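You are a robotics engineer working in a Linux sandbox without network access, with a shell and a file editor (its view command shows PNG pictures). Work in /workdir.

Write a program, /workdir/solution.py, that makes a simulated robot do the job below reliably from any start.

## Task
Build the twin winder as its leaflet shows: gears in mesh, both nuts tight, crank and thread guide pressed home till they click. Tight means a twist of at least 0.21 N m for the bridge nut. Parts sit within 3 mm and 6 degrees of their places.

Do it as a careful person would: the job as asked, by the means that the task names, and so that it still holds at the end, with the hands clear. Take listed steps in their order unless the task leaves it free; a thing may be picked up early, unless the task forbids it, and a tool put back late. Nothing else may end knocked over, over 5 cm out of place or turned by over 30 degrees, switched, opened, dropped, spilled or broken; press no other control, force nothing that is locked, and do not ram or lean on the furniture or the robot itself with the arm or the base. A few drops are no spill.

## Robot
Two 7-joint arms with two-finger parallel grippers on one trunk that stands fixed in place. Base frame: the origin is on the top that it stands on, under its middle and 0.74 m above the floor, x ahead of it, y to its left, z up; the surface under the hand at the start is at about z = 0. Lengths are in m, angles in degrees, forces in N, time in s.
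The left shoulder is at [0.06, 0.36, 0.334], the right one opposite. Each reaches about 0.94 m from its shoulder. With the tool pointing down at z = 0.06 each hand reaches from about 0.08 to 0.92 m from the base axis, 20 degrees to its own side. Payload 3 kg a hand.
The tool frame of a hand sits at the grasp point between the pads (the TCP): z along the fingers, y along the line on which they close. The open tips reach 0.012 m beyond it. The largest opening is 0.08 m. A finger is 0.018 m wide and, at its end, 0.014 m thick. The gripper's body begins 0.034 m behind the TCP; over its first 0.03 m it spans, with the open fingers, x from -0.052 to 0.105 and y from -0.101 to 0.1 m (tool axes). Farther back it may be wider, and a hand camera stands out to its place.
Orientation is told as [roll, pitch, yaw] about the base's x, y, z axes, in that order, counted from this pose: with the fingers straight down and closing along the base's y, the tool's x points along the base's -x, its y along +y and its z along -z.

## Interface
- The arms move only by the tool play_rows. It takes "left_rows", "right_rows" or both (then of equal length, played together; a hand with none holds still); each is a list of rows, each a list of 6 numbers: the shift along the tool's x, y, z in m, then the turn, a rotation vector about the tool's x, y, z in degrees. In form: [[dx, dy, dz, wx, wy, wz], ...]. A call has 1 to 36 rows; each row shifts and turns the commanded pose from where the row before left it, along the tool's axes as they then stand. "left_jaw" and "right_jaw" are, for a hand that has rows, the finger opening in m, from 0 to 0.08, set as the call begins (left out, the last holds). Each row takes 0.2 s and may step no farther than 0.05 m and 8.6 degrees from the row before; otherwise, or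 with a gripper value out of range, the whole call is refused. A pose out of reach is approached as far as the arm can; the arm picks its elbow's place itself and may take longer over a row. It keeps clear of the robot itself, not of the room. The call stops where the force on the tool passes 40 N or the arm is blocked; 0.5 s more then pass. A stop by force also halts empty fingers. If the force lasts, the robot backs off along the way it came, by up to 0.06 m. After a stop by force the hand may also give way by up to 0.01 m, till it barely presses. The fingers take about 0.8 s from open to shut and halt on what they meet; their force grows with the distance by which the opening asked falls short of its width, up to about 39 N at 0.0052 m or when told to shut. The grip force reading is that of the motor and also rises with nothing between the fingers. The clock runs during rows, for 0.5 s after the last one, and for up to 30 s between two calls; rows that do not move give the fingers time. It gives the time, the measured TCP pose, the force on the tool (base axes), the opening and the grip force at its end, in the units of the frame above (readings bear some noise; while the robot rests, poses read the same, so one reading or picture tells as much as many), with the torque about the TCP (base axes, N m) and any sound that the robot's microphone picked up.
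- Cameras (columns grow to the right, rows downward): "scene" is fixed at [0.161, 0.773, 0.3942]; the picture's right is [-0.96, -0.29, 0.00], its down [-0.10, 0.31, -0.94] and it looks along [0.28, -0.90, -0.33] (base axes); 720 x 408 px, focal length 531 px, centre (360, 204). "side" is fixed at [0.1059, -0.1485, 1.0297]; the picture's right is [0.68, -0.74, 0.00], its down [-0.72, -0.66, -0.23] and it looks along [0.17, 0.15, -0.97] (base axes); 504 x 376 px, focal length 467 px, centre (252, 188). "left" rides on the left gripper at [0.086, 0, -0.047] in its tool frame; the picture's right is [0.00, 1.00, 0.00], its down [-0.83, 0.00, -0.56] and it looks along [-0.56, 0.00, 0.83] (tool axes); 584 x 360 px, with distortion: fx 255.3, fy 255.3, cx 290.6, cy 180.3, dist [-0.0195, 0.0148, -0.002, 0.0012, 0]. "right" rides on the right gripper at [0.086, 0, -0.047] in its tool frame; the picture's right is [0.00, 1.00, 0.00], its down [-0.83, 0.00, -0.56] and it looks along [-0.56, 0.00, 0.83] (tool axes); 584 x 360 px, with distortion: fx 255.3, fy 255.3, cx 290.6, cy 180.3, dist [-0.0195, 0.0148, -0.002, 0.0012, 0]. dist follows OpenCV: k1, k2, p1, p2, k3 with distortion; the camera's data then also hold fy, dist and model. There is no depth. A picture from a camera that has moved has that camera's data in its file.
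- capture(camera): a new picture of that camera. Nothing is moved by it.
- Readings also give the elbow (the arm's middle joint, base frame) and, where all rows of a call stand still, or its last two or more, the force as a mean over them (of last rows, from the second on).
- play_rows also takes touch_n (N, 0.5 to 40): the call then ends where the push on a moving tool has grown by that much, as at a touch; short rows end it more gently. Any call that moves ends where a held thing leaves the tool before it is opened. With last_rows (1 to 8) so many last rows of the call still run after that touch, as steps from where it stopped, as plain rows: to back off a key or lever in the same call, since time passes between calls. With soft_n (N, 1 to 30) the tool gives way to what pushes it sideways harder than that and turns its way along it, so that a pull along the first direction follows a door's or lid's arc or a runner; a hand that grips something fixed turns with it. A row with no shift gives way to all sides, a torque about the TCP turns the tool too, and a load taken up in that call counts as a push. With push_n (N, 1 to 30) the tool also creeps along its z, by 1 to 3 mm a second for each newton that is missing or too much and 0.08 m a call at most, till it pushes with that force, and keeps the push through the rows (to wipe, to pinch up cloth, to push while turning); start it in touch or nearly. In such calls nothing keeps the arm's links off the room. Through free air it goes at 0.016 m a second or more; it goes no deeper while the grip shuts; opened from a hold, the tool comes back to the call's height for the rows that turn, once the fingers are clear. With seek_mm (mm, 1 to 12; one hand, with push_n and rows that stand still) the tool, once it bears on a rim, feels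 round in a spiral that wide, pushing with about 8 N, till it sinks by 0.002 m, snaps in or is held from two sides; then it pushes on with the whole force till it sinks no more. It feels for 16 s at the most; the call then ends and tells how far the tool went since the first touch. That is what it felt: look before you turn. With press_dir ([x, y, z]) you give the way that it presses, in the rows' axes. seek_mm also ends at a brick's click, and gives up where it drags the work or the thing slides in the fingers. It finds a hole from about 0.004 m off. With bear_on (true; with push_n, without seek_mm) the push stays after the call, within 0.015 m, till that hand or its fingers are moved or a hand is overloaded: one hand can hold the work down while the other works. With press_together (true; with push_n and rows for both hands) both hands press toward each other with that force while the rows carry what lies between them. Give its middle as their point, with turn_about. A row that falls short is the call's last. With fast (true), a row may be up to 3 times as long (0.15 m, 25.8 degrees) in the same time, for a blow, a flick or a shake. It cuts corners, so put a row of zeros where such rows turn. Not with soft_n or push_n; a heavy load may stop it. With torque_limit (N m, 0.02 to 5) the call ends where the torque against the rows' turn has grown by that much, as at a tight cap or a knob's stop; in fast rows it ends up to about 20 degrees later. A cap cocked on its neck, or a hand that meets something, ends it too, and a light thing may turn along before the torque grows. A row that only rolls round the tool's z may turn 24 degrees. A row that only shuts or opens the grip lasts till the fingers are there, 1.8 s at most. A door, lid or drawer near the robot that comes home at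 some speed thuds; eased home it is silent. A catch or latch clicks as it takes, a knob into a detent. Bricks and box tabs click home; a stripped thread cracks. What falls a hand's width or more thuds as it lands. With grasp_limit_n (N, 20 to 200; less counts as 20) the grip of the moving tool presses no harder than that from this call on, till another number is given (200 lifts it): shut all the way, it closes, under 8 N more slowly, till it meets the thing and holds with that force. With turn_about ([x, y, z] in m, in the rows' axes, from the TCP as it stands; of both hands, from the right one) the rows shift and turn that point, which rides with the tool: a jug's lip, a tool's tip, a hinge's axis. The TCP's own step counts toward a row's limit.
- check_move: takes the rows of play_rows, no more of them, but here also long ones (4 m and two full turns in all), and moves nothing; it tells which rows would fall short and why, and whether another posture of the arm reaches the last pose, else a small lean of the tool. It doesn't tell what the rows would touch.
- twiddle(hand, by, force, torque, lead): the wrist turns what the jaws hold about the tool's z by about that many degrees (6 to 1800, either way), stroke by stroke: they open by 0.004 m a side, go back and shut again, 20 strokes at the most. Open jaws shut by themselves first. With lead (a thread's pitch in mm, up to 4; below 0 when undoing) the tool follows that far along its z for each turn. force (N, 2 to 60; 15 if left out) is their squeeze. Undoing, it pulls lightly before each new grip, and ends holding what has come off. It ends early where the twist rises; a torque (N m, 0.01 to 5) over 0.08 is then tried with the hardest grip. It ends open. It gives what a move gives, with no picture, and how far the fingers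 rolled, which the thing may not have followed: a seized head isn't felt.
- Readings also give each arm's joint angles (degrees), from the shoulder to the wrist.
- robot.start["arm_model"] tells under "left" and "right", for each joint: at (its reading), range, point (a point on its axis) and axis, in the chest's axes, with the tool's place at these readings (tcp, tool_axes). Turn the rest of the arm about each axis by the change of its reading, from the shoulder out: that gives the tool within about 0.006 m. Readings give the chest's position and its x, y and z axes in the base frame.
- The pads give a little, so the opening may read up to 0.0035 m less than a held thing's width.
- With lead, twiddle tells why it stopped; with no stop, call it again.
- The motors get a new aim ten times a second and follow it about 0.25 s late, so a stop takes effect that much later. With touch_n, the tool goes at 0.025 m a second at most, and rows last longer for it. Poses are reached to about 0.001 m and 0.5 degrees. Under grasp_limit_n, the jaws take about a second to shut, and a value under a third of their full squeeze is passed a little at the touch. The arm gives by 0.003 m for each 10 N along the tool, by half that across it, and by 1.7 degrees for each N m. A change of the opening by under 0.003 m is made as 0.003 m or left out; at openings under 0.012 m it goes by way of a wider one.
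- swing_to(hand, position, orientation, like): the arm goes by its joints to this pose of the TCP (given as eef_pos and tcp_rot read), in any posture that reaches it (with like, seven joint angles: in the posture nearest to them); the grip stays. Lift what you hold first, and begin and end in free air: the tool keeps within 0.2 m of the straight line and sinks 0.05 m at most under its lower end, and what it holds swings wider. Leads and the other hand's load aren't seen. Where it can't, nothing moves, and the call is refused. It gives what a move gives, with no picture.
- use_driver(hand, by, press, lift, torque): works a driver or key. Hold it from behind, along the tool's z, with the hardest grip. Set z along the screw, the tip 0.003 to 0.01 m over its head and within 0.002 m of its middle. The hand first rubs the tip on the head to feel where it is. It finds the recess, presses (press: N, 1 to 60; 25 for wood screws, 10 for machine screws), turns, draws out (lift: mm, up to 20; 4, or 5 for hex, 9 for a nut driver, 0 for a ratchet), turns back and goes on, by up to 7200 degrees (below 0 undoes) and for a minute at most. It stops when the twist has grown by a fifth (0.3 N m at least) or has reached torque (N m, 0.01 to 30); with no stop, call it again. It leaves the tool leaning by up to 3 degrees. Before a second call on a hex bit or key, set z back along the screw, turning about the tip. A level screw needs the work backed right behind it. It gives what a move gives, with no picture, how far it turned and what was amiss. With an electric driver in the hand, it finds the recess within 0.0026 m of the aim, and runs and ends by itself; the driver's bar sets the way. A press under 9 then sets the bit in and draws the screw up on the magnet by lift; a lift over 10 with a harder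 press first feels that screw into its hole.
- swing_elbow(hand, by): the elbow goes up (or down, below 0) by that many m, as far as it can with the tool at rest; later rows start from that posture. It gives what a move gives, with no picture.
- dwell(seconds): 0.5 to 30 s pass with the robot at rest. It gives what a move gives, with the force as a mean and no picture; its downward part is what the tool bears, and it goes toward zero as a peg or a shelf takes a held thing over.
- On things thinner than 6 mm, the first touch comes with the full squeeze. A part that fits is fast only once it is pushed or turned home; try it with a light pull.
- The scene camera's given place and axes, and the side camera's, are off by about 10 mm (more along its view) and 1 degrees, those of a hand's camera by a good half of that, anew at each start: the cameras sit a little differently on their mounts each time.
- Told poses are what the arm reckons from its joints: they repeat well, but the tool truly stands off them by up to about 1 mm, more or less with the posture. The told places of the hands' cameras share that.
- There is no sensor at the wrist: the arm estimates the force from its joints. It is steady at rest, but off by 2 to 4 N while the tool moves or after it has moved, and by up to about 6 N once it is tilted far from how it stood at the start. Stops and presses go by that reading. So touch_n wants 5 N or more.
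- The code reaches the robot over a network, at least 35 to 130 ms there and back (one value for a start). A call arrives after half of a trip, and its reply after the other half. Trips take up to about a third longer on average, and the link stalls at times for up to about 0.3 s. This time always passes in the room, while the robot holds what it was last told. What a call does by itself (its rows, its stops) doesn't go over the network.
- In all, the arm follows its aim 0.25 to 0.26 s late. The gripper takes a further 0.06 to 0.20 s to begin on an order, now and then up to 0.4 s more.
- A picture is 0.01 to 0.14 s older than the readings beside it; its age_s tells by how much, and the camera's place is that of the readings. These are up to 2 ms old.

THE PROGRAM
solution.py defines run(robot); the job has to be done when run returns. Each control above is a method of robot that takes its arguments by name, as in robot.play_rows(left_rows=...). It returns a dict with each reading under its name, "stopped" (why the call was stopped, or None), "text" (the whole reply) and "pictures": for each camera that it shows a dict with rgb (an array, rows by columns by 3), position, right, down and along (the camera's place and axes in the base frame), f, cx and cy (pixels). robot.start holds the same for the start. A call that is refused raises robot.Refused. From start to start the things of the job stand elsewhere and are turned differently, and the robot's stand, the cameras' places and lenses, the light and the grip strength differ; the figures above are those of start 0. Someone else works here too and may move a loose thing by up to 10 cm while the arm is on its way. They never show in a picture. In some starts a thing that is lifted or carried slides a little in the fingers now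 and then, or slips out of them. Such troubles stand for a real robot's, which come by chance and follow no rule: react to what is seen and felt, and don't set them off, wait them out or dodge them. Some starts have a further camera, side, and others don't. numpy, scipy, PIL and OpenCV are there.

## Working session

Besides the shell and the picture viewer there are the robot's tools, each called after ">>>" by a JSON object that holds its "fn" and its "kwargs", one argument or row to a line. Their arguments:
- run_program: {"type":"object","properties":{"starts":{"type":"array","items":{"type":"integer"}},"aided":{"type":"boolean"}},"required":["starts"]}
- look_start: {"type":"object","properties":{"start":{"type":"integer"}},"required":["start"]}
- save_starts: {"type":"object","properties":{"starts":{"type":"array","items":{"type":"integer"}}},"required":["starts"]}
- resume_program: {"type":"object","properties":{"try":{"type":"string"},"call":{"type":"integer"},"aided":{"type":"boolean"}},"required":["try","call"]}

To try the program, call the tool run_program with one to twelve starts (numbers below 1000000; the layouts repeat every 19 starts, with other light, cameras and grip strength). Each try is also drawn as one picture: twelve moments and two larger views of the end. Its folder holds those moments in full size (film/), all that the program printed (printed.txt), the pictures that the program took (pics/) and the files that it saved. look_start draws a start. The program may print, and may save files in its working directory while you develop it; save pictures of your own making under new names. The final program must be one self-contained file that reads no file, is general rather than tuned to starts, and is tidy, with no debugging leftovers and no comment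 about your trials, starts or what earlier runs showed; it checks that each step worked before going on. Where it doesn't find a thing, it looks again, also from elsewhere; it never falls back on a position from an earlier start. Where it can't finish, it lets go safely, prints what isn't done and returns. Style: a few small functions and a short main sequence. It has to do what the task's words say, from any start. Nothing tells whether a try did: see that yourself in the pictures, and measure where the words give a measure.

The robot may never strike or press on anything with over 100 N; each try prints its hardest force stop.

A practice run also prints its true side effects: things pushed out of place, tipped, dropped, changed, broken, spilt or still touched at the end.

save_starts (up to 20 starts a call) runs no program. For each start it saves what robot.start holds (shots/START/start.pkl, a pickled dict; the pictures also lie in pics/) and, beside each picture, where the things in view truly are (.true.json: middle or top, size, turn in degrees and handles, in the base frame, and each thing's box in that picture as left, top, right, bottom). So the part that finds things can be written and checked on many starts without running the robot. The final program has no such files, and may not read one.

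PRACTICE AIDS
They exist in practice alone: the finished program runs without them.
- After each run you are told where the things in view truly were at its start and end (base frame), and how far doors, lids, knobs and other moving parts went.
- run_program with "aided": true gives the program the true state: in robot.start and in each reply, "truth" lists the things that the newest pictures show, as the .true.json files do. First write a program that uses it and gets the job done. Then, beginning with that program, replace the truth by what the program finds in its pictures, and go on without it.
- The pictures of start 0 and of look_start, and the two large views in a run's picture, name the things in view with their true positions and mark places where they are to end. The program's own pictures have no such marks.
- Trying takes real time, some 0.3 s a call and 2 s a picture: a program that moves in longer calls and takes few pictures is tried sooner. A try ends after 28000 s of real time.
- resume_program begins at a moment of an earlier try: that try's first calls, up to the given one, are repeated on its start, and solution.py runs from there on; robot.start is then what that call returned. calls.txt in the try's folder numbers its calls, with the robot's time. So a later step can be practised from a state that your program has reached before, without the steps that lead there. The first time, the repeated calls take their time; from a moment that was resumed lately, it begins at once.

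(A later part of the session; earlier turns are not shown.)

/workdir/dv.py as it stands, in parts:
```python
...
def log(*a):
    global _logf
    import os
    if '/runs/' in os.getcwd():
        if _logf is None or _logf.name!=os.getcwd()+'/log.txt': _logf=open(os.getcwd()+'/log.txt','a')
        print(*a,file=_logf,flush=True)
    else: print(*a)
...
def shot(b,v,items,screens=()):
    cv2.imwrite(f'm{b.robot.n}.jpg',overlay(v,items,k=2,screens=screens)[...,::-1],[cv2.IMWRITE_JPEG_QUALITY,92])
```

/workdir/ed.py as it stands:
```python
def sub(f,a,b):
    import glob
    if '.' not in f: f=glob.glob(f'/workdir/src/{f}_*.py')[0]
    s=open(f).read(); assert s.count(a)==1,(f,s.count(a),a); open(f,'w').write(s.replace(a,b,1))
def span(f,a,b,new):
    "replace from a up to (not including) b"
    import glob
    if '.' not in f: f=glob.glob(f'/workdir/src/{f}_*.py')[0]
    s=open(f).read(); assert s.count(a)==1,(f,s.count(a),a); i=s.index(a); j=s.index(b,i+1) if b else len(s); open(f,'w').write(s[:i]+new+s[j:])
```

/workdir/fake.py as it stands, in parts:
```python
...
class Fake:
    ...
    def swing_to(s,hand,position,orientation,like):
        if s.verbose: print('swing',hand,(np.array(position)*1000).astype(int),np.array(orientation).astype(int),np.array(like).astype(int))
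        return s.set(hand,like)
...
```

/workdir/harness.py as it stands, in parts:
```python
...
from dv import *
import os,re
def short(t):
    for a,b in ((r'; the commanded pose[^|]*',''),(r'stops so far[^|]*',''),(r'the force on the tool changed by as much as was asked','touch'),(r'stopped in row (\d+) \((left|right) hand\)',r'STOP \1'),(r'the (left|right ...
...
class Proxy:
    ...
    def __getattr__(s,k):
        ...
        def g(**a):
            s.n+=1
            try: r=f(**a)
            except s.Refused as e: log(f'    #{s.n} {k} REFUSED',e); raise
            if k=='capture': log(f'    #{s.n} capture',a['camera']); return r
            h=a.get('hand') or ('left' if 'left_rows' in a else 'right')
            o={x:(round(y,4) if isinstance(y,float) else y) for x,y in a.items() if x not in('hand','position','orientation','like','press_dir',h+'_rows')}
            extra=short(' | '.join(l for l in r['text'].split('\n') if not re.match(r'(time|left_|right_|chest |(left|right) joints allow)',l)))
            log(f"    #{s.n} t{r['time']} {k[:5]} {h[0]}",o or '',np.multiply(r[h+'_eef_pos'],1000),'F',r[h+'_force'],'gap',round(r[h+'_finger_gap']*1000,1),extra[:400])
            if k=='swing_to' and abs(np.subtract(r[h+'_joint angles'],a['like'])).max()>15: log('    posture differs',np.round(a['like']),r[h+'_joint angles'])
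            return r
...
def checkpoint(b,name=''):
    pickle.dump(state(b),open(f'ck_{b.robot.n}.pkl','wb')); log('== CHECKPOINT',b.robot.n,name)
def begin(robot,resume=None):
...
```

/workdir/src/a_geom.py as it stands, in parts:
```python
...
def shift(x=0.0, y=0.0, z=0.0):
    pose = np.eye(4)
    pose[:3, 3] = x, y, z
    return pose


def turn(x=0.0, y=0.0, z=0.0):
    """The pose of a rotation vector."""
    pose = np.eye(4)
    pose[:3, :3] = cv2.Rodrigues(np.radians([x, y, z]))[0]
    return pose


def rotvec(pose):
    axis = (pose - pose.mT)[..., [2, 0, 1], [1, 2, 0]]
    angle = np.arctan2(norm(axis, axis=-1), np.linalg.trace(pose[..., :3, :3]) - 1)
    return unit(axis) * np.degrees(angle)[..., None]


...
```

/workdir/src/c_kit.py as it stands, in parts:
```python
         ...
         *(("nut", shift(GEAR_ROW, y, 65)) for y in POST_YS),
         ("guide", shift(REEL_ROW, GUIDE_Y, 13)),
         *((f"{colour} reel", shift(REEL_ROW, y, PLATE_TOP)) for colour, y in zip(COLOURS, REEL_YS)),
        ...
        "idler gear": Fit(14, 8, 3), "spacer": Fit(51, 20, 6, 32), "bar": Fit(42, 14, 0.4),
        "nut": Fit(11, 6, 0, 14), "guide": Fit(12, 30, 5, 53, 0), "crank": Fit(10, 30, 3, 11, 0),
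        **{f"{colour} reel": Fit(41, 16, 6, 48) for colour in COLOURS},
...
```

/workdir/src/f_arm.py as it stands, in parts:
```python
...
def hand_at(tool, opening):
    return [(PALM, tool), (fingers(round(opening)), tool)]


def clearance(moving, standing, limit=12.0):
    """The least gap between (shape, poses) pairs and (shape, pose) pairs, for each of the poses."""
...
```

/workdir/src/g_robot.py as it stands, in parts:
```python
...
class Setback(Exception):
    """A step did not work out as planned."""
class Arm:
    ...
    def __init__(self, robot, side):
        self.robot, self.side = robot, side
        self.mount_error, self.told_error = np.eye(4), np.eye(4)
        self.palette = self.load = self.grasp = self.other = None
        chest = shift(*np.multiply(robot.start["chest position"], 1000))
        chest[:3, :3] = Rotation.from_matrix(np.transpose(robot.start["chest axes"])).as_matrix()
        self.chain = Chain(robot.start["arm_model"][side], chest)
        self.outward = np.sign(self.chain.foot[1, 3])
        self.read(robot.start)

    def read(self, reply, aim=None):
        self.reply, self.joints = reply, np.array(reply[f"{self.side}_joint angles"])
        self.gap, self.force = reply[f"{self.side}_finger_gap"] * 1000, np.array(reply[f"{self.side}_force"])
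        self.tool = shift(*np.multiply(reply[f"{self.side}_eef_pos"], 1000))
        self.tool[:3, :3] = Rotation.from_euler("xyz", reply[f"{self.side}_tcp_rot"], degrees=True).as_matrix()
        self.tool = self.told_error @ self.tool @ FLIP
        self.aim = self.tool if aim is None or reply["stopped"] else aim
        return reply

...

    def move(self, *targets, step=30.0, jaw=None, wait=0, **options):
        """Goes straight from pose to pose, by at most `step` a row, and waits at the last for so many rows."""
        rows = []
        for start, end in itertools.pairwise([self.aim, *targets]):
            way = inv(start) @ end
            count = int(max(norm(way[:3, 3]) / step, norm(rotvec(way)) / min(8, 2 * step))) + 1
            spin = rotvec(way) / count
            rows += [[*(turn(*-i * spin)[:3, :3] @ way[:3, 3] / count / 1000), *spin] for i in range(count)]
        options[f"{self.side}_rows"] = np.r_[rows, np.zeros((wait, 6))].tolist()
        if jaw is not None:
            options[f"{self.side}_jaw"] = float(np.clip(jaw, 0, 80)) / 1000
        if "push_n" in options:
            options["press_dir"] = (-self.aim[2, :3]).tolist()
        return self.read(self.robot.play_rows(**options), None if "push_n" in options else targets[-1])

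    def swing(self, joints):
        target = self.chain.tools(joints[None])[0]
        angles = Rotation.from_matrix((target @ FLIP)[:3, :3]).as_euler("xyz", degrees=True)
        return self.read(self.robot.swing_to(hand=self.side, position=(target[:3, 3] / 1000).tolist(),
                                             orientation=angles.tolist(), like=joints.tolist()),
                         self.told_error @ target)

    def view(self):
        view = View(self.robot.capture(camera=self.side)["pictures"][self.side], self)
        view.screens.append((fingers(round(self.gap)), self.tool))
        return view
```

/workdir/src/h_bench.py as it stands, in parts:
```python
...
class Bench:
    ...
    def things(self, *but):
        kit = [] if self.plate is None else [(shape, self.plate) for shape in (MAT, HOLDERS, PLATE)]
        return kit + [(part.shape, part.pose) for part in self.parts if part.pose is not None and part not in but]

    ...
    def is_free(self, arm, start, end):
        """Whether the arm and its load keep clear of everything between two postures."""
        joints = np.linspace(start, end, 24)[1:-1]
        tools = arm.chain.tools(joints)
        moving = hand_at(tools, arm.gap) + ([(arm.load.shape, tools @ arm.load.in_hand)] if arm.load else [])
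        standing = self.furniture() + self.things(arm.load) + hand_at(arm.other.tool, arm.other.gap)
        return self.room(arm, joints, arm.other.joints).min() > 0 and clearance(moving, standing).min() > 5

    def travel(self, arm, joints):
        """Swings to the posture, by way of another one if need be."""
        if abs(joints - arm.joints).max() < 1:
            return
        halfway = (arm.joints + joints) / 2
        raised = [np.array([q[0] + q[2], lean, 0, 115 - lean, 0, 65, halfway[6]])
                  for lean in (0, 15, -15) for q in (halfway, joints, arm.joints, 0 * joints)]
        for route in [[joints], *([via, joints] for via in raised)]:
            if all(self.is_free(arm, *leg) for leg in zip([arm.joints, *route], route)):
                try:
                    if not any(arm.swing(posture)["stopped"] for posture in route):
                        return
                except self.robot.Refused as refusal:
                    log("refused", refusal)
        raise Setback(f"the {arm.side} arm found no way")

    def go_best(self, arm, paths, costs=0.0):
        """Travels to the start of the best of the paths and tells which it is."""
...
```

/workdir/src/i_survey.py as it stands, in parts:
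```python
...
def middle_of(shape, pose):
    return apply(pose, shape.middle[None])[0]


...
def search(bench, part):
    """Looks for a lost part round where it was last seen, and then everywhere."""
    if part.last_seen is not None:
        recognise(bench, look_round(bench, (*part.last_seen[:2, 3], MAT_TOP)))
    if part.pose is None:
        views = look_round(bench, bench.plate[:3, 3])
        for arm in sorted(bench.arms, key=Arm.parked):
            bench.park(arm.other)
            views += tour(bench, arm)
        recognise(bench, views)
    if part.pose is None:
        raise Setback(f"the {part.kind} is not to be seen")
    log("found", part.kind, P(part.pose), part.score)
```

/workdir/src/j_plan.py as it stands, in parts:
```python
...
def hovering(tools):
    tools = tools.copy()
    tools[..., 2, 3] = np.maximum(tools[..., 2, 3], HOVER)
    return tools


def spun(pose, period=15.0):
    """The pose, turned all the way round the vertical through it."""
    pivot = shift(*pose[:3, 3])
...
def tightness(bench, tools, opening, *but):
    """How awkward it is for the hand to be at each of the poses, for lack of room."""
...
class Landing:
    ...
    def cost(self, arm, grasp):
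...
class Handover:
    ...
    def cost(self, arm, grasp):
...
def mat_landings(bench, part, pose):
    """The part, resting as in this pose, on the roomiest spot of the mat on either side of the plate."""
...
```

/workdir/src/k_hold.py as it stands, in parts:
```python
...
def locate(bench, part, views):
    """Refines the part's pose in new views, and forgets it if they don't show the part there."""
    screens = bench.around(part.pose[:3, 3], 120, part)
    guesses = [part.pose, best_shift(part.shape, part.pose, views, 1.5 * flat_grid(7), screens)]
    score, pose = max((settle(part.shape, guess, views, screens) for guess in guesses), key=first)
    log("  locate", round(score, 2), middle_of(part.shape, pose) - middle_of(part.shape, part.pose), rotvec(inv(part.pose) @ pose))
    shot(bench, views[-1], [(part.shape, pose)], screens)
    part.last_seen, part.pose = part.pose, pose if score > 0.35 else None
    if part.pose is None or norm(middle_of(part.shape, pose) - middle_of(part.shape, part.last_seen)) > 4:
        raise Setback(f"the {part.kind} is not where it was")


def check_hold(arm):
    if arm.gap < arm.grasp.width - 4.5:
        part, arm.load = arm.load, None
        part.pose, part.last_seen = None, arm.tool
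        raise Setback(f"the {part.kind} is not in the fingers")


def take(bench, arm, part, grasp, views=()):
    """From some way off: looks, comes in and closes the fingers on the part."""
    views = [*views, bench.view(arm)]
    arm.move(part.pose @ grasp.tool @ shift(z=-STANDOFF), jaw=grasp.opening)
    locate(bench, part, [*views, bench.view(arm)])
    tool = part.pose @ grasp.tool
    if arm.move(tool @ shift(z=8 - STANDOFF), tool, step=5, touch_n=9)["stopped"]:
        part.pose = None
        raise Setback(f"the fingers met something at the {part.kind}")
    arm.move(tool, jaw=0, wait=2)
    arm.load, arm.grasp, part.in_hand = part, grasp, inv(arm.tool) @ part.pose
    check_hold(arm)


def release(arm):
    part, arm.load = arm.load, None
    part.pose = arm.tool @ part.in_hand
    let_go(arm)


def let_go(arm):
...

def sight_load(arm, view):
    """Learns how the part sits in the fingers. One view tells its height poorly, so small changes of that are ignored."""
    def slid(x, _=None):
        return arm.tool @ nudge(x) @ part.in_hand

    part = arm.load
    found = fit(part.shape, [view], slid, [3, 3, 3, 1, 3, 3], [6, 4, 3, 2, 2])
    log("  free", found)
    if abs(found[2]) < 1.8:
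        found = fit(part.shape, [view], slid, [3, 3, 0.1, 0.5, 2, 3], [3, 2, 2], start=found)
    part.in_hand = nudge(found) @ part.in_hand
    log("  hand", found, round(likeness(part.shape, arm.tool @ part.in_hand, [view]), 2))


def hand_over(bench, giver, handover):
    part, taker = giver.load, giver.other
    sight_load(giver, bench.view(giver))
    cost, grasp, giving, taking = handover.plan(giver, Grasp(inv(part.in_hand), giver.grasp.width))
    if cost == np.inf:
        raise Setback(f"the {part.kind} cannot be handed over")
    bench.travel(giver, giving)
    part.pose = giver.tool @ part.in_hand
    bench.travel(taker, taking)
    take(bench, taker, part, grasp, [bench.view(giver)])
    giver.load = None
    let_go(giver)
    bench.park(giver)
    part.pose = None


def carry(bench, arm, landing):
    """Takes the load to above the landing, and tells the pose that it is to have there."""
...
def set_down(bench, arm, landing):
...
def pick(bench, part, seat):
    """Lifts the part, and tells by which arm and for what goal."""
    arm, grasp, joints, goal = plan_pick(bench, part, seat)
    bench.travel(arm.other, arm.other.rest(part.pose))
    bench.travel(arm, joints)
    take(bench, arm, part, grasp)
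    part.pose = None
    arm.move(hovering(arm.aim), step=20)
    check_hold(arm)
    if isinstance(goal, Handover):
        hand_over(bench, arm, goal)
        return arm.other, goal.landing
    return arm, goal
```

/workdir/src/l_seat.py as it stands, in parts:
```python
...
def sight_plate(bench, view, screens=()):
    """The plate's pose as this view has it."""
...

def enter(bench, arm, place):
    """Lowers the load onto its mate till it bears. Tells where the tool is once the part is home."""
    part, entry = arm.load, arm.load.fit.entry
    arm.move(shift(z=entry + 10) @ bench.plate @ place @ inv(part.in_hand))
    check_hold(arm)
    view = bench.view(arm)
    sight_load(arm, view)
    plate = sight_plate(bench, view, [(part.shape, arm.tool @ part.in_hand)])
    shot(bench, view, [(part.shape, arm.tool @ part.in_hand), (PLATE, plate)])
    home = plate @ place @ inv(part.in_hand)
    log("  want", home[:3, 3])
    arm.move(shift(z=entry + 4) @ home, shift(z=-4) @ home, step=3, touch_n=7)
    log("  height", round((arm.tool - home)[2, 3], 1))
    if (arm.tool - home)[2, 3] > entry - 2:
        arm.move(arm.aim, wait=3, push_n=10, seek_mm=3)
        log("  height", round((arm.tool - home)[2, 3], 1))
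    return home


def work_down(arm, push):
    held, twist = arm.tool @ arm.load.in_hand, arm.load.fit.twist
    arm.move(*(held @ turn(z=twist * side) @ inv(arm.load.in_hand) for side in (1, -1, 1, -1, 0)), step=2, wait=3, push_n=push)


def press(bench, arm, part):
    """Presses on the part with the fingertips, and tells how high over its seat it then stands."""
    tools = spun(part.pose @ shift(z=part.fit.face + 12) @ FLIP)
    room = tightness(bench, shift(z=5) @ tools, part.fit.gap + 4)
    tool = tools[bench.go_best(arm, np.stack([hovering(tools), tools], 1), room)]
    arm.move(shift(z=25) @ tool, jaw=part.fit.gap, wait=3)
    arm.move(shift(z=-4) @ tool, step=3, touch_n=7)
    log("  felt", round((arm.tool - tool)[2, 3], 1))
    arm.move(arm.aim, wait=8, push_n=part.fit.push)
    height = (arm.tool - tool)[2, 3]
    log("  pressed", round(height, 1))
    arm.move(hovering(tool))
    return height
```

>>> {"fn": "resume_program", "kwargs": {
  "try": "018_start0",
  "call": 221
}}

```text
start 0: the program crashed; ended at 905 s after 177 calls; force stops 1, the hardest at 40 N; side effects: tw reel1 is still touched; picture: runs/019_start0/film.png
truly, at the start (base frame, m): brass bush middle [0.237, 0.097, 0.018], turned -170.0 degrees; brass bush middle [0.356, 0.144, 0.018], turned -28.0 degrees; brass bush middle [0.49, 0.182, 0.018], turned -140.0 degrees; brass bush middle [0.431, 0.164, 0.018], turned 70.0 degrees; big gear middle [0.151, 0.09, 0.04], turned 75.0 degrees; spindle gear middle [0.15, 0.214, 0.01], turned 135.0 degrees; idler gear middle [0.306, 0.302, 0.034], turned 12.0 degrees; spindle gear middle [0.505, 0.267, 0.033], turned -168.0 degrees; bridge bar middle [0.465, -0.02, 0.023], turned -90.0 degrees; spacer tube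 middle [0.239, -0.09, 0.025], turned 31.0 degrees; red thread bobbin middle [0.295, -0.25, 0.016], turned -90.0 degrees; red thread reel middle [0.248, -0.396, 0.024], turned 43.0 degrees; spacer tube middle [0.295, -0.185, 0.025], turned -90.0 degrees; green thread bobbin middle [0.184, -0.314, 0.012], turned 102.0 degrees; green thread reel middle [0.312, -0.412, 0.015], turned -177.0 degrees; bridge nut middle [0.344, -0.208, 0.016], turned 41.0 degrees
truly, at the end (base frame, m): brass bush middle [0.318, -0.069, 0.024], turned 176.0 degrees; brass bush middle [0.318, -0.039, 0.024], turned -21.0 degrees; brass bush middle [0.318, 0.033, 0.024], turned -36.0 degrees; brass bush middle [0.318, -0.009, 0.024], turned 67.0 degrees; big gear middle [0.318, 0.032, 0.059], turned 96.0 degrees; spindle gear middle [0.318, -0.01, 0.052], turned 3.0 degrees; idler gear middle [0.318, -0.039, 0.044], turned 81.0 degrees; spindle gear middle [0.318, -0.069, 0.052], turned -88.0 degrees; bridge bar middle [0.318, -0.019, 0.061], turned -90.0 degrees; spacer tube middle [0.318, 0.081, 0.041], turned -60.0 degrees; red thread bobbin middle [0.295, -0.25, 0.016], turned -90.0 degrees; red thread reel middle [0.248, -0.396, 0.024], turned 43.0 degrees; spacer tube middle [0.317, -0.12, 0.041], turned -15.0 degrees; green thread bobbin middle [0.183, -0.314, 0.012], turned 103.0 degrees; green thread reel middle [0.346, -0.014, 0.218], turned 52.0 degrees; bridge nut middle [0.317, 0.081, 0.073], turned 155.0 degrees
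Traceback (most recent call last):
  File "solution.py", line 31, in run
    put(b,*pick(b,part,b.plate@place),b.plate@place); break
           ~~~~^^^^^^^^^^^^^^^^^^^^^^
  File "<string>", line 1297, in pick
  File "<string>", line 1259, in hand_over
  File "<string>", line 1215, in take
  File "<string>", line 1201, in locate
dv.Setback: the green reel is not where it was
```

```bash
cd /workdir; ./lg 0 | cut -c1-420 | grep -v "swing\|^ free\|play_ . \[\|jaw"
```

```text
/workdir/runs/019_start0
plan nut [ 343. -208. 9.] 0 seat 0 1.1 left slant 0 0 at [ 0. 0. 16.] 43 [ 63 25 0 107 0 46 -56]
 locate 0.79 [0.28 0.11 0.01] [-0. 0. 0.]
 #226 t382.9 play_ l {touch_n: 9} [ 342.7 -207.7 25.3] F [-1.9, 1.8, 0.6] gap 43.2 
SETBACK the nut is not in the fingers
found nut [ 344.97 -209.37 8.99 0. 0. 0. ] 0.8558614408913413
plan nut [ 345. -209. 9.] 0 seat 0 1.1 left slant 0 0 at [-0. 0. 16.] 43 [ 63 25 0 107 0 47 25]
 locate 0.76 [ 0.31 -0.09 0.01] [0. 0. 0.]
 #246 t416.1 play_ l {touch_n: 9} [ 345.1 -209.1 24.4] F [0.2, -0.9, 1.1] gap 43.2 
 hand [-0.34 0.19 0. -0. 0.29 -0. ] 0.74
 plate [0.6 0.18 0.02]
 want [318.52 80.34 80.7 ]
 #252 t427.2 play_ l {touch_n: 7} [318.4 80.4 87.9] F [0.1, 0.0, -1.4] gap 28.7 | STOP 8: touch
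 height 7.4
== CHECKPOINT 252 nut on
 #253 t489.5 twidd l {by: 1800, lead: 1.5, torque: 0.3} [317.2 79.9 83.9] F [-1.3, -0.4, 1.1] gap 44.7 | fingers rolled: 980.0 | strokes: 6
{left_mean force: [-1.21, -0.33, 1.15], right_mean force: [0.35, 0.57, -1.24], fingers rolled: 980.0, strokes: 6}
 #254 t551.5 twidd l {by: 1800, lead: 1.5, torque: 0.3} [316.8 80.1 80.1] F [-1.0, -1.5, 1.1] gap 44.7 | fingers rolled: 940.0 | strokes: 6
{left_mean force: [-0.93, -1.57, 1.2], right_mean force: [0.21, 0.51, -1.14], fingers rolled: 940.0, strokes: 6}
 seated 0.6
 #262 t565.2 play_ l {touch_n: 7} [317.6 79.6 91.9] F [-2.5, -1.6, 1.5] gap 12.5 | STOP 10: touch
 felt 1.1
 #263 t567.5 play_ l {push_n: 6} [317.7 79.4 91.8] F [-3.8, -0.2, 7.3] gap 12.8 
 pressed 1.0
== CHECKPOINT 264 done nut
plan nut [ 468. -190. 9.] 0 seat 0 0.7 left slant 0 0 at [-0. 0. 16.] 43 [53 33 0 94 0 52 26]
 locate 0.75 [0.17 0.4 0.01] [ 0. -0. 0.]
 #269 t577.6 play_ l {touch_n: 9} [ 468.6 -189.9 25. ] F [-0.3, 0.5, 0.3] gap 43.8 
 hand [-0.6 -0.06 -0. -0.01 -0.24 -0. ] 0.69
 plate [0.1 0.67 0.17]
 want [ 317.11 -119.23 81.03]
 #275 t586.9 play_ l {touch_n: 7} [ 317.2 -119.5 88. ] F [0.2, -0.4, -0.2] gap 28.4 | STOP 8: touch
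 height 7.2
== CHECKPOINT 275 nut on
 #276 t651.8 twidd l {by: 1800, lead: 1.5, torque: 0.3} [ 316.7 -119.8 84.4] F [-0.1, 1.1, 2.9] gap 44.7 | fingers rolled: 1150.0 | strokes: 7
{left_mean force: [-0.19, 1.13, 2.89], right_mean force: [0.42, 0.93, -1.27], fingers rolled: 1150.0, strokes: 7}
 #277 t712.9 twidd l {by: 1800, lead: 1.5, torque: 0.3} [ 316.6 -119.8 83.3] F [1.7, -0.5, 0.9] gap 44.7 | fingers rolled: 900.0 | strokes: 6
{left_mean force: [1.74, -0.54, 0.96], right_mean force: [0.56, 0.8, -1.22], fingers rolled: 900.0, strokes: 6}
 seated 0.68
 #284 t727.3 play_ l {touch_n: 7} [ 316.7 -120.9 91.5] F [2.4, 1.1, 1.6] gap 12.8 | STOP 10: touch
 felt 0.7
 #285 t729.8 play_ l {push_n: 6} [ 316.8 -120.8 91.5] F [2.2, -0.1, 5.0] gap 12.5 
 pressed 0.7
== CHECKPOINT 286 done nut
plan guide [ 335. -324. 14.] 83 air 0 3.1 left slant 0 82 at [-6. -0. 22.] 24 [67 43 -2 77 2 59 88]
 locate 0.74 [-0.7 -0.04 0.64] [-0.53 0.08 0. ]
 #292 t741.4 play_ l {touch_n: 9} [ 353.3 -315. 22.3] F [-0.1, -0.5, 0.9] gap 23.8 
 hand [-1.58 0.58 -0. -0. 0.22 0.18] 0.35
 locate 0.61 [-0.2 -0.65 0.08] [ 0.39 2.65 -0. ]
 #302 t760.4 play_ r {touch_n: 9} [356.6 -26.7 224.4] F [2.2, -0.7, -0.8] gap 27.8 
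 hand [-0.25 0.11 -0. -0.1 0.49 0.01] 0.47
 plate [-0.65 0.22 0.15]
 want [377.05 54.23 65.67]
 #310 t774.6 play_ r {touch_n: 7} [378.4 54.9 69.9] F [-0.2, 1.2, 0.2] gap 16.5 | STOP 8: touch
 height 5.6
 #311 t778.5 play_ r {push_n: 10} [378.2 55.6 69.6] F [-0.1, 1.1, 10.4] gap 16.5 
 height 5.3
 #312 t782.2 play_ r {push_n: 30} [377.7 56.4 63.1] F [-4.8, -4.4, 29.1] gap 16.8 heard: snap | 
 height -1.2
 seated 0.47
 #319 t791.7 play_ r {touch_n: 7} [378.2 55. 81.2] F [0.1, 1.2, 2.0] gap 0.0 | STOP 9: touch
 felt 4.6
 #320 t794.0 play_ r {push_n: 30} [379.3 56.1 81.2] F [-4.8, -4.9, 29.0] gap 0.0 
 pressed 4.6
== CHECKPOINT 321 done guide
plan red reel [ 247. -396. 0.] 0 seat 0 1.3 left slant 0 0 at [ 0. 0. 41.] 45 [ 76 54 0 58 0 67 -94]
refused it found no way there; nothing moved
 posture differs [ 0. 0. 0. 115. 0. 65. -33.] [20.5, 0.0, -20.4, 115.0, -0.3, 65.0, -33.2]
refused it found no way there; nothing moved
 posture differs [ 76. 0. 0. 115. 0. 65. -47.] [33.6, -0.1, 42.4, 115.1, 0.2, 64.8, -47.7]
refused it found no way there; nothing moved
refused it found no way there; nothing moved
refused it found no way there; nothing moved
refused it found no way there; nothing moved
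refused it found no way there; nothing moved
refused it found no way there; nothing moved
SETBACK the left arm found no way
plan red reel [ 247. -396. 0.] 0 seat 0 0.8 left slant 0 0 at [ 0. 0. 41.] 45 [ 76 54 0 58 0 67 -94]
refused it found no way there; nothing moved
refused it found no way there; nothing moved
 posture differs [ 76. 0. 0. 115. 0. 65. -71.] [48.4, -0.2, 27.7, 115.3, 0.1, 64.7, -70.8]
refused it found no way there; nothing moved
refused it found no way there; nothing moved
refused it found no way there; nothing moved
refused it found no way there; nothing moved
refused it found no way there; nothing moved
refused it found no way there; nothing moved
refused it found no way there; nothing moved
refused it found no way there; nothing moved
refused it found no way there; nothing moved
SETBACK the left arm found no way
plan red reel [ 247. -396. 0.] 0 seat 0 0.8 left slant 0 0 at [ 0. 0. 41.] 45 [ 76 54 0 58 0 67 -94]
refused it found no way there; nothing moved
refused it found no way there; nothing moved
 posture differs [ 76. 0. 0. 115. 0. 65. -83.] [48.3, 0.1, 27.7, 114.9, 0.0, 65.1, -82.4]
refused it found no way there; nothing moved
refused it found no way there; nothing moved
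refused it found no way there; nothing moved
refused it found no way there; nothing moved
refused it found no way there; nothing moved
refused it found no way there; nothing moved
refused it found no way there; nothing moved
refused it found no way there; nothing moved
refused it found no way there; nothing moved
SETBACK the left arm found no way
plan green reel [ 312. -436. 17.] 89 air 0 5.3 left slant 14 75 at [-6. -0. 11.] 45 [ 58 54 20 64 -15 49 -190]
 locate 0.81 [-0.21 -0.93 0.22] [-0.71 1.47 -0.01]
 #389 t888.4 play_ l {touch_n: 9} [ 311.3 -425.6 22.4] F [-1.1, 1.3, 1.2] gap 44.7 
 hand [ 0.87 0.12 0. 0.01 0.14 -0.83] 0.54
 locate 0.7 [-1.04 -4.38 0.58] [ 0.68 1.61 -0. ]
SETBACK the green reel is not where it was
```

```bash
cd /workdir && ls runs/019_start0/*.jpg | tr '\n' ' '; python3 -c "
import cv2,numpy as np,glob
f=sorted(glob.glob('runs/019_start0/m*.jpg'))
a=cv2.imread(f[-1]); b=cv2.imread('runs/019_start0/m315.jpg')
cv2.imwrite('v/a.png',np.hstack([a[100:700,280:900],b[100:700,280:900]]))"; ./lg 0 | sed -n '/^plan red reel/,$p' | head -8 | cut -c1-200; ./lg 0 | tail -12 | cut -c1-200; tail -3 runs/019_start0/calls.txt | cut -c1-200
```

```text
runs/019_start0/m225.jpg runs/019_start0/m245.jpg runs/019_start0/m251.jpg runs/019_start0/m257.jpg runs/019_start0/m268.jpg runs/019_start0/m274.jpg runs/019_start0/m280.jpg runs/019_start0/m291.jpg runs/019_start0/m301.jpg runs/019_start0/m309.jpg runs/019_start0/m315.jpg runs/019_start0/m388.jpg runs/019_start0/m398.jpg plan red reel [ 247. -396. 0.] 0 seat 0 1.3 left slant 0 0 at [ 0. 0. 41.] 45 [ 76 54 0 58 0 67 -94]
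 #322 t797.9 swing r [396.4 79.3 355.7] F [0.0, 1.4, -0.8] gap 0.0 
 #323 swing_to REFUSED it found no way there; nothing moved
refused it found no way there; nothing moved
 #324 t800.9 swing r [ 613.2 -360. 355.9] F [-0.3, 0.2, -0.6] gap 0.0 
 posture differs [ 0. 0. 0. 115. 0. 65. -33.] [20.5, 0.0, -20.4, 115.0, -0.3, 65.0, -33.2]
 #325 t807.4 swing r [-451.6 -567.2 257.2] F [0.4, 1.6, -1.6] gap 0.0 
 #326 t810.3 swing l [613.5 330.6 355.2] F [-1.2, 1.0, 2.0] gap 16.5 
 #387 t886.1 play_ l {left_jaw: 0.045} [ 312. -415.3 59.1] F [-3.1, -0.7, 0.5] gap 44.7 
 locate 0.81 [-0.21 -0.93 0.22] [-0.71 1.47 -0.01]
 #389 t888.4 play_ l {touch_n: 9} [ 311.3 -425.6 22.4] F [-1.1, 1.3, 1.2] gap 44.7 
 #390 t889.9 play_ l {left_jaw: 0.0} [ 311.4 -425.6 22.5] F [-1.1, 1.3, 1.2] gap 30.2 
 #391 t892.0 play_ l [ 311.9 -425.3 174.5] F [-1.0, 0.5, 0.4] gap 30.2 
 free [ 0.6 0.01 0.32 0.02 0.94 -0.57]
 hand [ 0.87 0.12 0. 0.01 0.14 -0.83] 0.54
 #393 t897.9 swing l [339.6 -0.3 215.3] F [-2.5, -3.5, -0.2] gap 30.2 
 #394 t904.3 swing r [412.3 -72.9 247.3] F [0.6, -1.1, -2.2] gap 0.0 
 #397 t905.4 play_ r {right_jaw: 0.041} [388.1 -47.5 235.4] F [1.6, -0.2, -0.2] gap 40.6 
 locate 0.7 [-1.04 -4.38 0.58] [ 0.68 1.61 -0. ]
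SETBACK the green reel is not where it was
366 904.4 s capture
367 905.4 s play_rows
368 905.5 s capture
```

View /workdir/v/a.png

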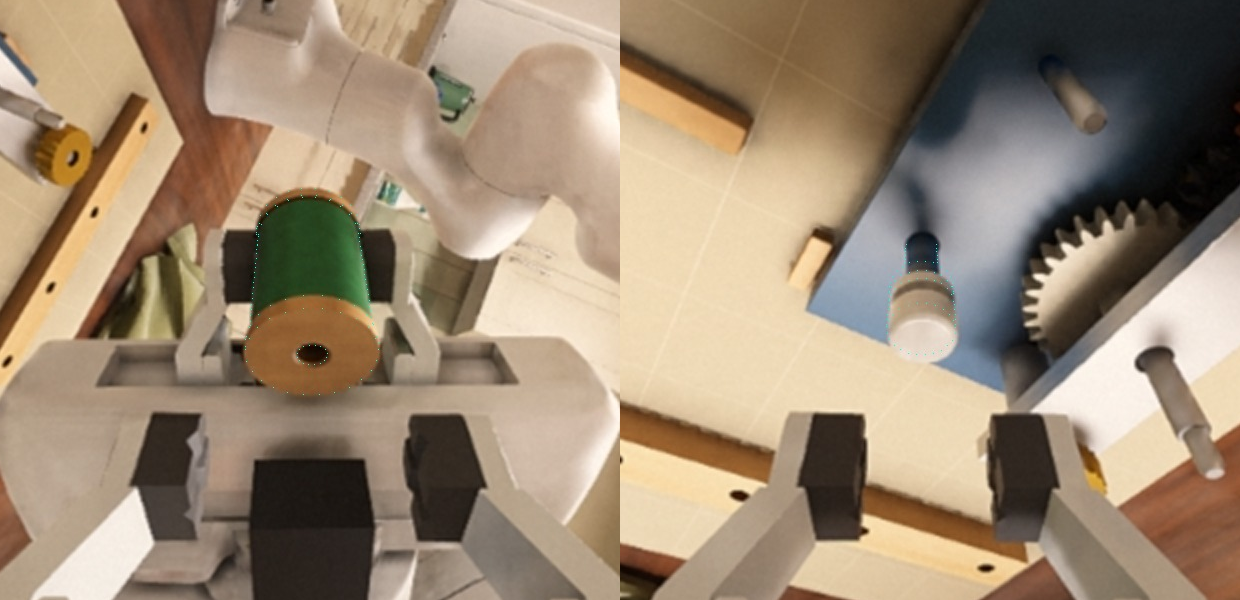

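```bash
cd /workdir && python3 - <<'E'
from ed import *
sub('c','shift(REEL_ROW, GUIDE_Y, 13)','shift(REEL_ROW, GUIDE_Y, 17)')
sub('c','"guide": Fit(12,','"guide": Fit(8,')
span('g','    def move(self','    def view(self','''    def move(self, *targets, step=30.0, jaw=None, wait=0, **options):
        """Goes straight from pose to pose, by at most `step` a row, and waits at the last for so many rows."""
        rows = []
        for start, end in itertools.pairwise([self.aim, *targets]):
            way = inv(start) @ end
            count = int(max(norm(way[:3, 3]) / step, norm(rotvec(way)) / min(8, 2 * step))) + 1
            spin = rotvec(way) / count
            rows += [[*(turn(*-i * spin)[:3, :3] @ way[:3, 3] / count / 1000), *spin] for i in range(count)]
        rows = np.r_[rows, np.zeros((wait, 6))].tolist()
        if jaw is not None:
            options[f"{self.side}_jaw"] = float(np.clip(jaw, 0, 80)) / 1000
        if "push_n" in options:
            options["press_dir"] = (-self.aim[2, :3]).tolist()
        for at in range(0, len(rows), 36):
            reply = self.robot.play_rows(**{f"{self.side}_rows": rows[at:at + 36]}, **options)
            if reply["stopped"]:
                break
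        return self.read(reply, None if "push_n" in options else targets[-1])

    def swing(self, joints):
        """Goes to the posture by the joints, or else by rows along the same way. Tells whether it arrived."""
        tools = self.chain.tools(np.linspace(self.joints, joints, 13))
        angles = Rotation.from_matrix((tools[-1] @ FLIP)[:3, :3]).as_euler("xyz", degrees=True)
        try:
            self.read(self.robot.swing_to(hand=self.side, position=(tools[-1, :3, 3] / 1000).tolist(),
                                          orientation=angles.tolist(), like=joints.tolist()), self.told_error @ tools[-1])
        except self.robot.Refused:
            self.move(*self.told_error @ tools[1:]); log("  by rows", joints.round(), self.joints)
        return norm((self.tool - tools[-1])[:3] * [50, 50, 50, 1]) < 8

''')
span('h','            if all(self.is_free(arm, *leg)','        raise Setback(f"the {arm.side} arm found','''            if all(self.is_free(arm, *leg) for leg in zip([arm.joints, *route], route)) and all(map(arm.swing, route)):
                return
''')
sub('h','for lean in (0, 15, -15) for q','for lean in (12, -14, 25) for q')
sub('g','''        self.aim = self.tool if aim''','''        self.heard += reply.get("heard") or ""
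        self.aim = self.tool if aim''')
sub('g','''self.mount_error, self.told_error = np.eye(4), np.eye(4)''','''self.mount_error, self.told_error, self.heard = np.eye(4), np.eye(4), ""''')
sub('g','''self.heard += reply.get("heard") or ""''','''self.heard += str(reply.get("heard", ""))''')
sub('k','''    if part.pose is None or norm(middle_of(part.shape, pose) - middle_of(part.shape, part.last_seen)) > 4:''','''    if part.pose is None:''')
sub('k','''    tool = part.pose @ grasp.tool
    if arm.move(''','''    tool = part.pose @ grasp.tool
    if clearance(hand_at(tool[None], grasp.opening), bench.things(part) + hand_at(arm.other.tool, arm.other.gap))[0] < -1.5:
        raise Setback(f"there is no room for the fingers at the {part.kind}")
    if arm.move(''')
span('k','def release(arm):','def sight_load','''def withdraw(arm):
    back = arm.tool @ shift(z=-55)
    arm.move(back, hovering(back), step=20)


def release(arm):
    arm.load = None
    arm.move(arm.aim, jaw=arm.grasp.width + 7)
    withdraw(arm)


''')
sub('k','''    giver.load = None
    let_go(giver)
''','''    release(giver)
''')
sub('k','''    part.pose = giver.tool @ part.in_hand
    bench.travel(taker, taking)
''','''    check_hold(giver)
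    part.pose = giver.tool @ part.in_hand
    bench.travel(taker, taking)
''')
sub('k','''    release(arm)
    arm.move(hovering(arm.aim))
    part.pose, part.last_seen = None, part.pose
''','''    part.pose, part.last_seen = None, arm.tool
    release(arm)
''')
sub('k','''    return arm, goal
''','''    return arm, goal


def recover(bench):
    """Brings the hands clear and lays down what they hold."""
    for arm in sorted(bench.arms, key=lambda arm: arm.load is not None):
        if arm.load:
            arm.load.pose = None
            arm.move(hovering(arm.tool), step=10)
            landings = mat_landings(bench, arm.load, FLIP @ inv(arm.grasp.tool))
            set_down(bench, arm, min(landings, key=lambda landing: landing.cost(arm, arm.grasp)))
        elif arm.tool[2, 3] < HOVER - 10 or norm((arm.tool - arm.other.tool)[:3, 3]) < 100:
            withdraw(arm)
''')
span('l','def enter(','def press(','''def enter(bench, arm, place):
    """Lowers the load onto its mate till it bears. Tells the tool's height for the part to be home."""
    part, entry = arm.load, arm.load.fit.entry
    arm.move(shift(z=entry + 10) @ bench.plate @ place @ inv(part.in_hand))
    check_hold(arm)
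    view = bench.view(arm)
    sight_load(arm, view)
    plate = sight_plate(bench, view, [(part.shape, arm.tool @ part.in_hand)])
    shot(bench, view, [(part.shape, arm.tool @ part.in_hand), (PLATE, plate)])
    home = plate @ place @ inv(part.in_hand)
    log("  want", home[:3, 3])
    arm.move(shift(z=entry + 4) @ home, shift(z=-4) @ home, step=3, touch_n=7)
    log("  height", round((arm.tool - home)[2, 3], 1))
    check_hold(arm)
    if (arm.tool - home)[2, 3] > entry - 2:
        arm.move(arm.aim, wait=3, push_n=10, seek_mm=3)
        log("  height", round((arm.tool - home)[2, 3], 1))
    return home[2, 3]


def work_down(arm, push):
    held, twist = arm.tool @ arm.load.in_hand, arm.load.fit.twist
    arm.move(*(held @ turn(z=twist * side) @ inv(arm.load.in_hand) for side in (1, -1, 1, -1, 0)), step=2, wait=3, push_n=push)


def insert(bench, arm, landing):
    """Puts the load in, with a wheel's teeth set differently at each try. What is pressed later need only be started."""
    part, way = arm.load, arm.load.fit
    for phase in np.array([0, 0.3, -0.3, 0.5]) * (part.shape.period % 360):
        pose = carry(bench, arm, landing) @ turn(z=phase)
        home = enter(bench, arm, inv(bench.plate) @ pose)
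        for push in (8, way.push):
            if way.twist and 1 < arm.tool[2, 3] - home < way.entry - 1:
                work_down(arm, push); log("  height", round(arm.tool[2, 3] - home, 1))
        check_hold(arm)
        if arm.tool[2, 3] - home < (way.entry - 2 if way.face else 2):
            part.pose = shift(z=max(0, arm.tool[2, 3] - home)) @ pose
            return
        arm.move(hovering(arm.tool), step=10)
    raise Setback(f"the {part.kind} does not go in")


''')
span('l','def press(',None,'''def press(bench, arm, part, seat):
    """Presses on the part with the fingertips, and tells how high over its seat it then stands."""
    tools = spun(seat @ shift(z=part.fit.face + 12) @ FLIP)
    above = shift(z=height_over(part, seat) + 5)
    tool = tools[bench.go_best(arm, np.stack([hovering(tools), tools], 1), tightness(bench, above @ tools, part.fit.gap + 4))]
    arm.move(shift(z=10) @ above @ tool, jaw=part.fit.gap, wait=2)
    arm.move(shift(z=-4) @ tool, step=3, touch_n=7)
    log("  felt", round((arm.tool - tool)[2, 3], 1))
    if arm.reply["stopped"]:
        arm.move(arm.aim, wait=8, push_n=part.fit.push)
    height = (arm.tool - tool)[2, 3]
    log("  pressed", round(height, 1))
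    withdraw(arm)
    return height


def tighten(arm):
    """Runs the nut between the fingers down till it is tight."""
    for _ in range(6):
        reply = arm.read(arm.robot.twiddle(hand=arm.side, by=1800, lead=1.25, torque=0.3)); log({k:v for k,v in reply.items() if k not in arm.robot.start}, reply["stopped"])
        if reply["stopped"]:
            return


def height_over(part, seat):
    """How high the part stands over its seat; endless unless it is on its mate."""
    offset = middle_of(part.shape, part.pose) - middle_of(part.shape, seat)
    return offset[2] if norm(offset[:2]) < 2.5 and abs(part.pose[2, 2]) > 0.99 else np.inf
''')
sub('/workdir/harness.py',"log(f'    #{s.n} {k} REFUSED',e); raise","log(f'    #{s.n} {k} REFUSED',e); s.n-=1; raise")
sub('/workdir/harness.py',"t{r['time']} {k[:5]}","t{r['time']} w{time.time()-T0:.0f} {k[:5]}")
sub('/workdir/harness.py',"import os,re","import os,re\nT0=time.time()")
E
cat > solution.py <<'E'
import sys
sys.path.insert(0,'/workdir')
from harness import *
def run(robot):
    b=begin(robot,('019_start0',321))
    for kind,place in STEPS[sum(p.fitted for p in b.parts):]:
        part=next(p for p in b.parts if p.kind==kind and not p.fitted); seat=b.plate@place
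        for i in range(2):
            try:
                if part.pose is None: search(b,part)
                arm,landing=pick(b,part,seat); checkpoint(b,'held '+kind)
                insert(b,arm,landing); release(arm); press(b,arm,part,seat); part.pose=seat; part.fitted=True; log(arm.heard); checkpoint(b,'done '+kind); break
            except Setback as e:
                log('SETBACK',e); recover(b)
    nut=[p for p in b.parts if p.kind=='nut'][0]
    tools=spun(nut.pose@shift(z=16)@FLIP); tool=tools[b.go_best(arm,np.stack([hovering(tools),tools],1))]; b.view(arm)
    nut=[p for p in b.parts if p.kind=='nut'][1]
    tools=spun(nut.pose@shift(z=17)@FLIP); tool=tools[b.go_best(arm,np.stack([hovering(tools),tools],1),tightness(b,tools,40,nut))]; b.view(arm)
E
sed -i 's/^    nut=.*$//; s/^    tools=.*$//' solution.py
```

```text
(no output)
```

```bash
cd /workdir && (nohup ./pl 1 3 4 5 6 7 8 9 10 11 12 13 14 > v/plall.txt 2>&1 &) ; echo started
```

```text
started
```

>>> {"fn": "resume_program", "kwargs": {
  "try": "019_start0",
  "call": 321
}}

```text
start 0: the program ran to its end; ended at 981 s after 155 calls; force stops 0; side effects: none; picture: runs/020_start0/film.png
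truly, at the start (base frame, m): brass bush middle [0.237, 0.097, 0.018], turned -170.0 degrees; brass bush middle [0.356, 0.144, 0.018], turned -28.0 degrees; brass bush middle [0.49, 0.182, 0.018], turned -140.0 degrees; brass bush middle [0.431, 0.164, 0.018], turned 70.0 degrees; big gear middle [0.151, 0.09, 0.04], turned 75.0 degrees; spindle gear middle [0.15, 0.214, 0.01], turned 135.0 degrees; idler gear middle [0.306, 0.302, 0.034], turned 12.0 degrees; spindle gear middle [0.505, 0.267, 0.033], turned -168.0 degrees; bridge bar middle [0.465, -0.02, 0.023], turned -90.0 degrees; spacer tube middle [0.239, -0.09, 0.025], turned 31.0 degrees; red thread bobbin middle [0.295, -0.25, 0.016], turned -90.0 degrees; red thread reel middle [0.248, -0.396, 0.024], turned 43.0 degrees; spacer tube middle [0.295, -0.185, 0.025], turned -90.0 degrees; green thread bobbin middle [0.184, -0.314, 0.012], turned 102.0 degrees; green thread reel middle [0.312, -0.412, 0.015], turned -177.0 degrees; bridge nut middle [0.344, -0.208, 0.016], turned 41.0 degrees
truly, at the end (base frame, m): big gear middle [0.319, 0.033, 0.059], turned 96.0 degrees; spindle gear middle [0.318, -0.009, 0.052], turned 0.0 degrees; idler gear middle [0.318, -0.039, 0.044], turned 79.0 degrees; spindle gear middle [0.318, -0.069, 0.052], turned -88.0 degrees; bridge bar middle [0.319, -0.019, 0.061], turned -90.0 degrees; spacer tube middle [0.319, 0.081, 0.041], turned -60.0 degrees; red thread bobbin middle [0.318, -0.009, 0.074], turned -90.0 degrees; red thread reel middle [0.378, -0.01, 0.049], turned 148.0 degrees; green thread bobbin middle [0.183, -0.314, 0.012], turned 103.0 degrees; green thread reel middle [0.377, -0.069, 0.049], turned 106.0 degrees; bridge nut middle [0.392, -0.24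, 0.016], turned -169.0 degrees; bridge nut middle [0.317, -0.119, 0.072], turned 83.0 degrees; crank middle [0.319, 0.019, 0.103], turned -90.0 degrees; thread guide middle [0.378, 0.055, 0.042], turned 114.0 degrees; winder base middle [0.34, -0.019, 0.043], turned -90.0 degrees; twin winder work board middle [0.345, -0.02, 0.013], turned -90.0 degrees
```

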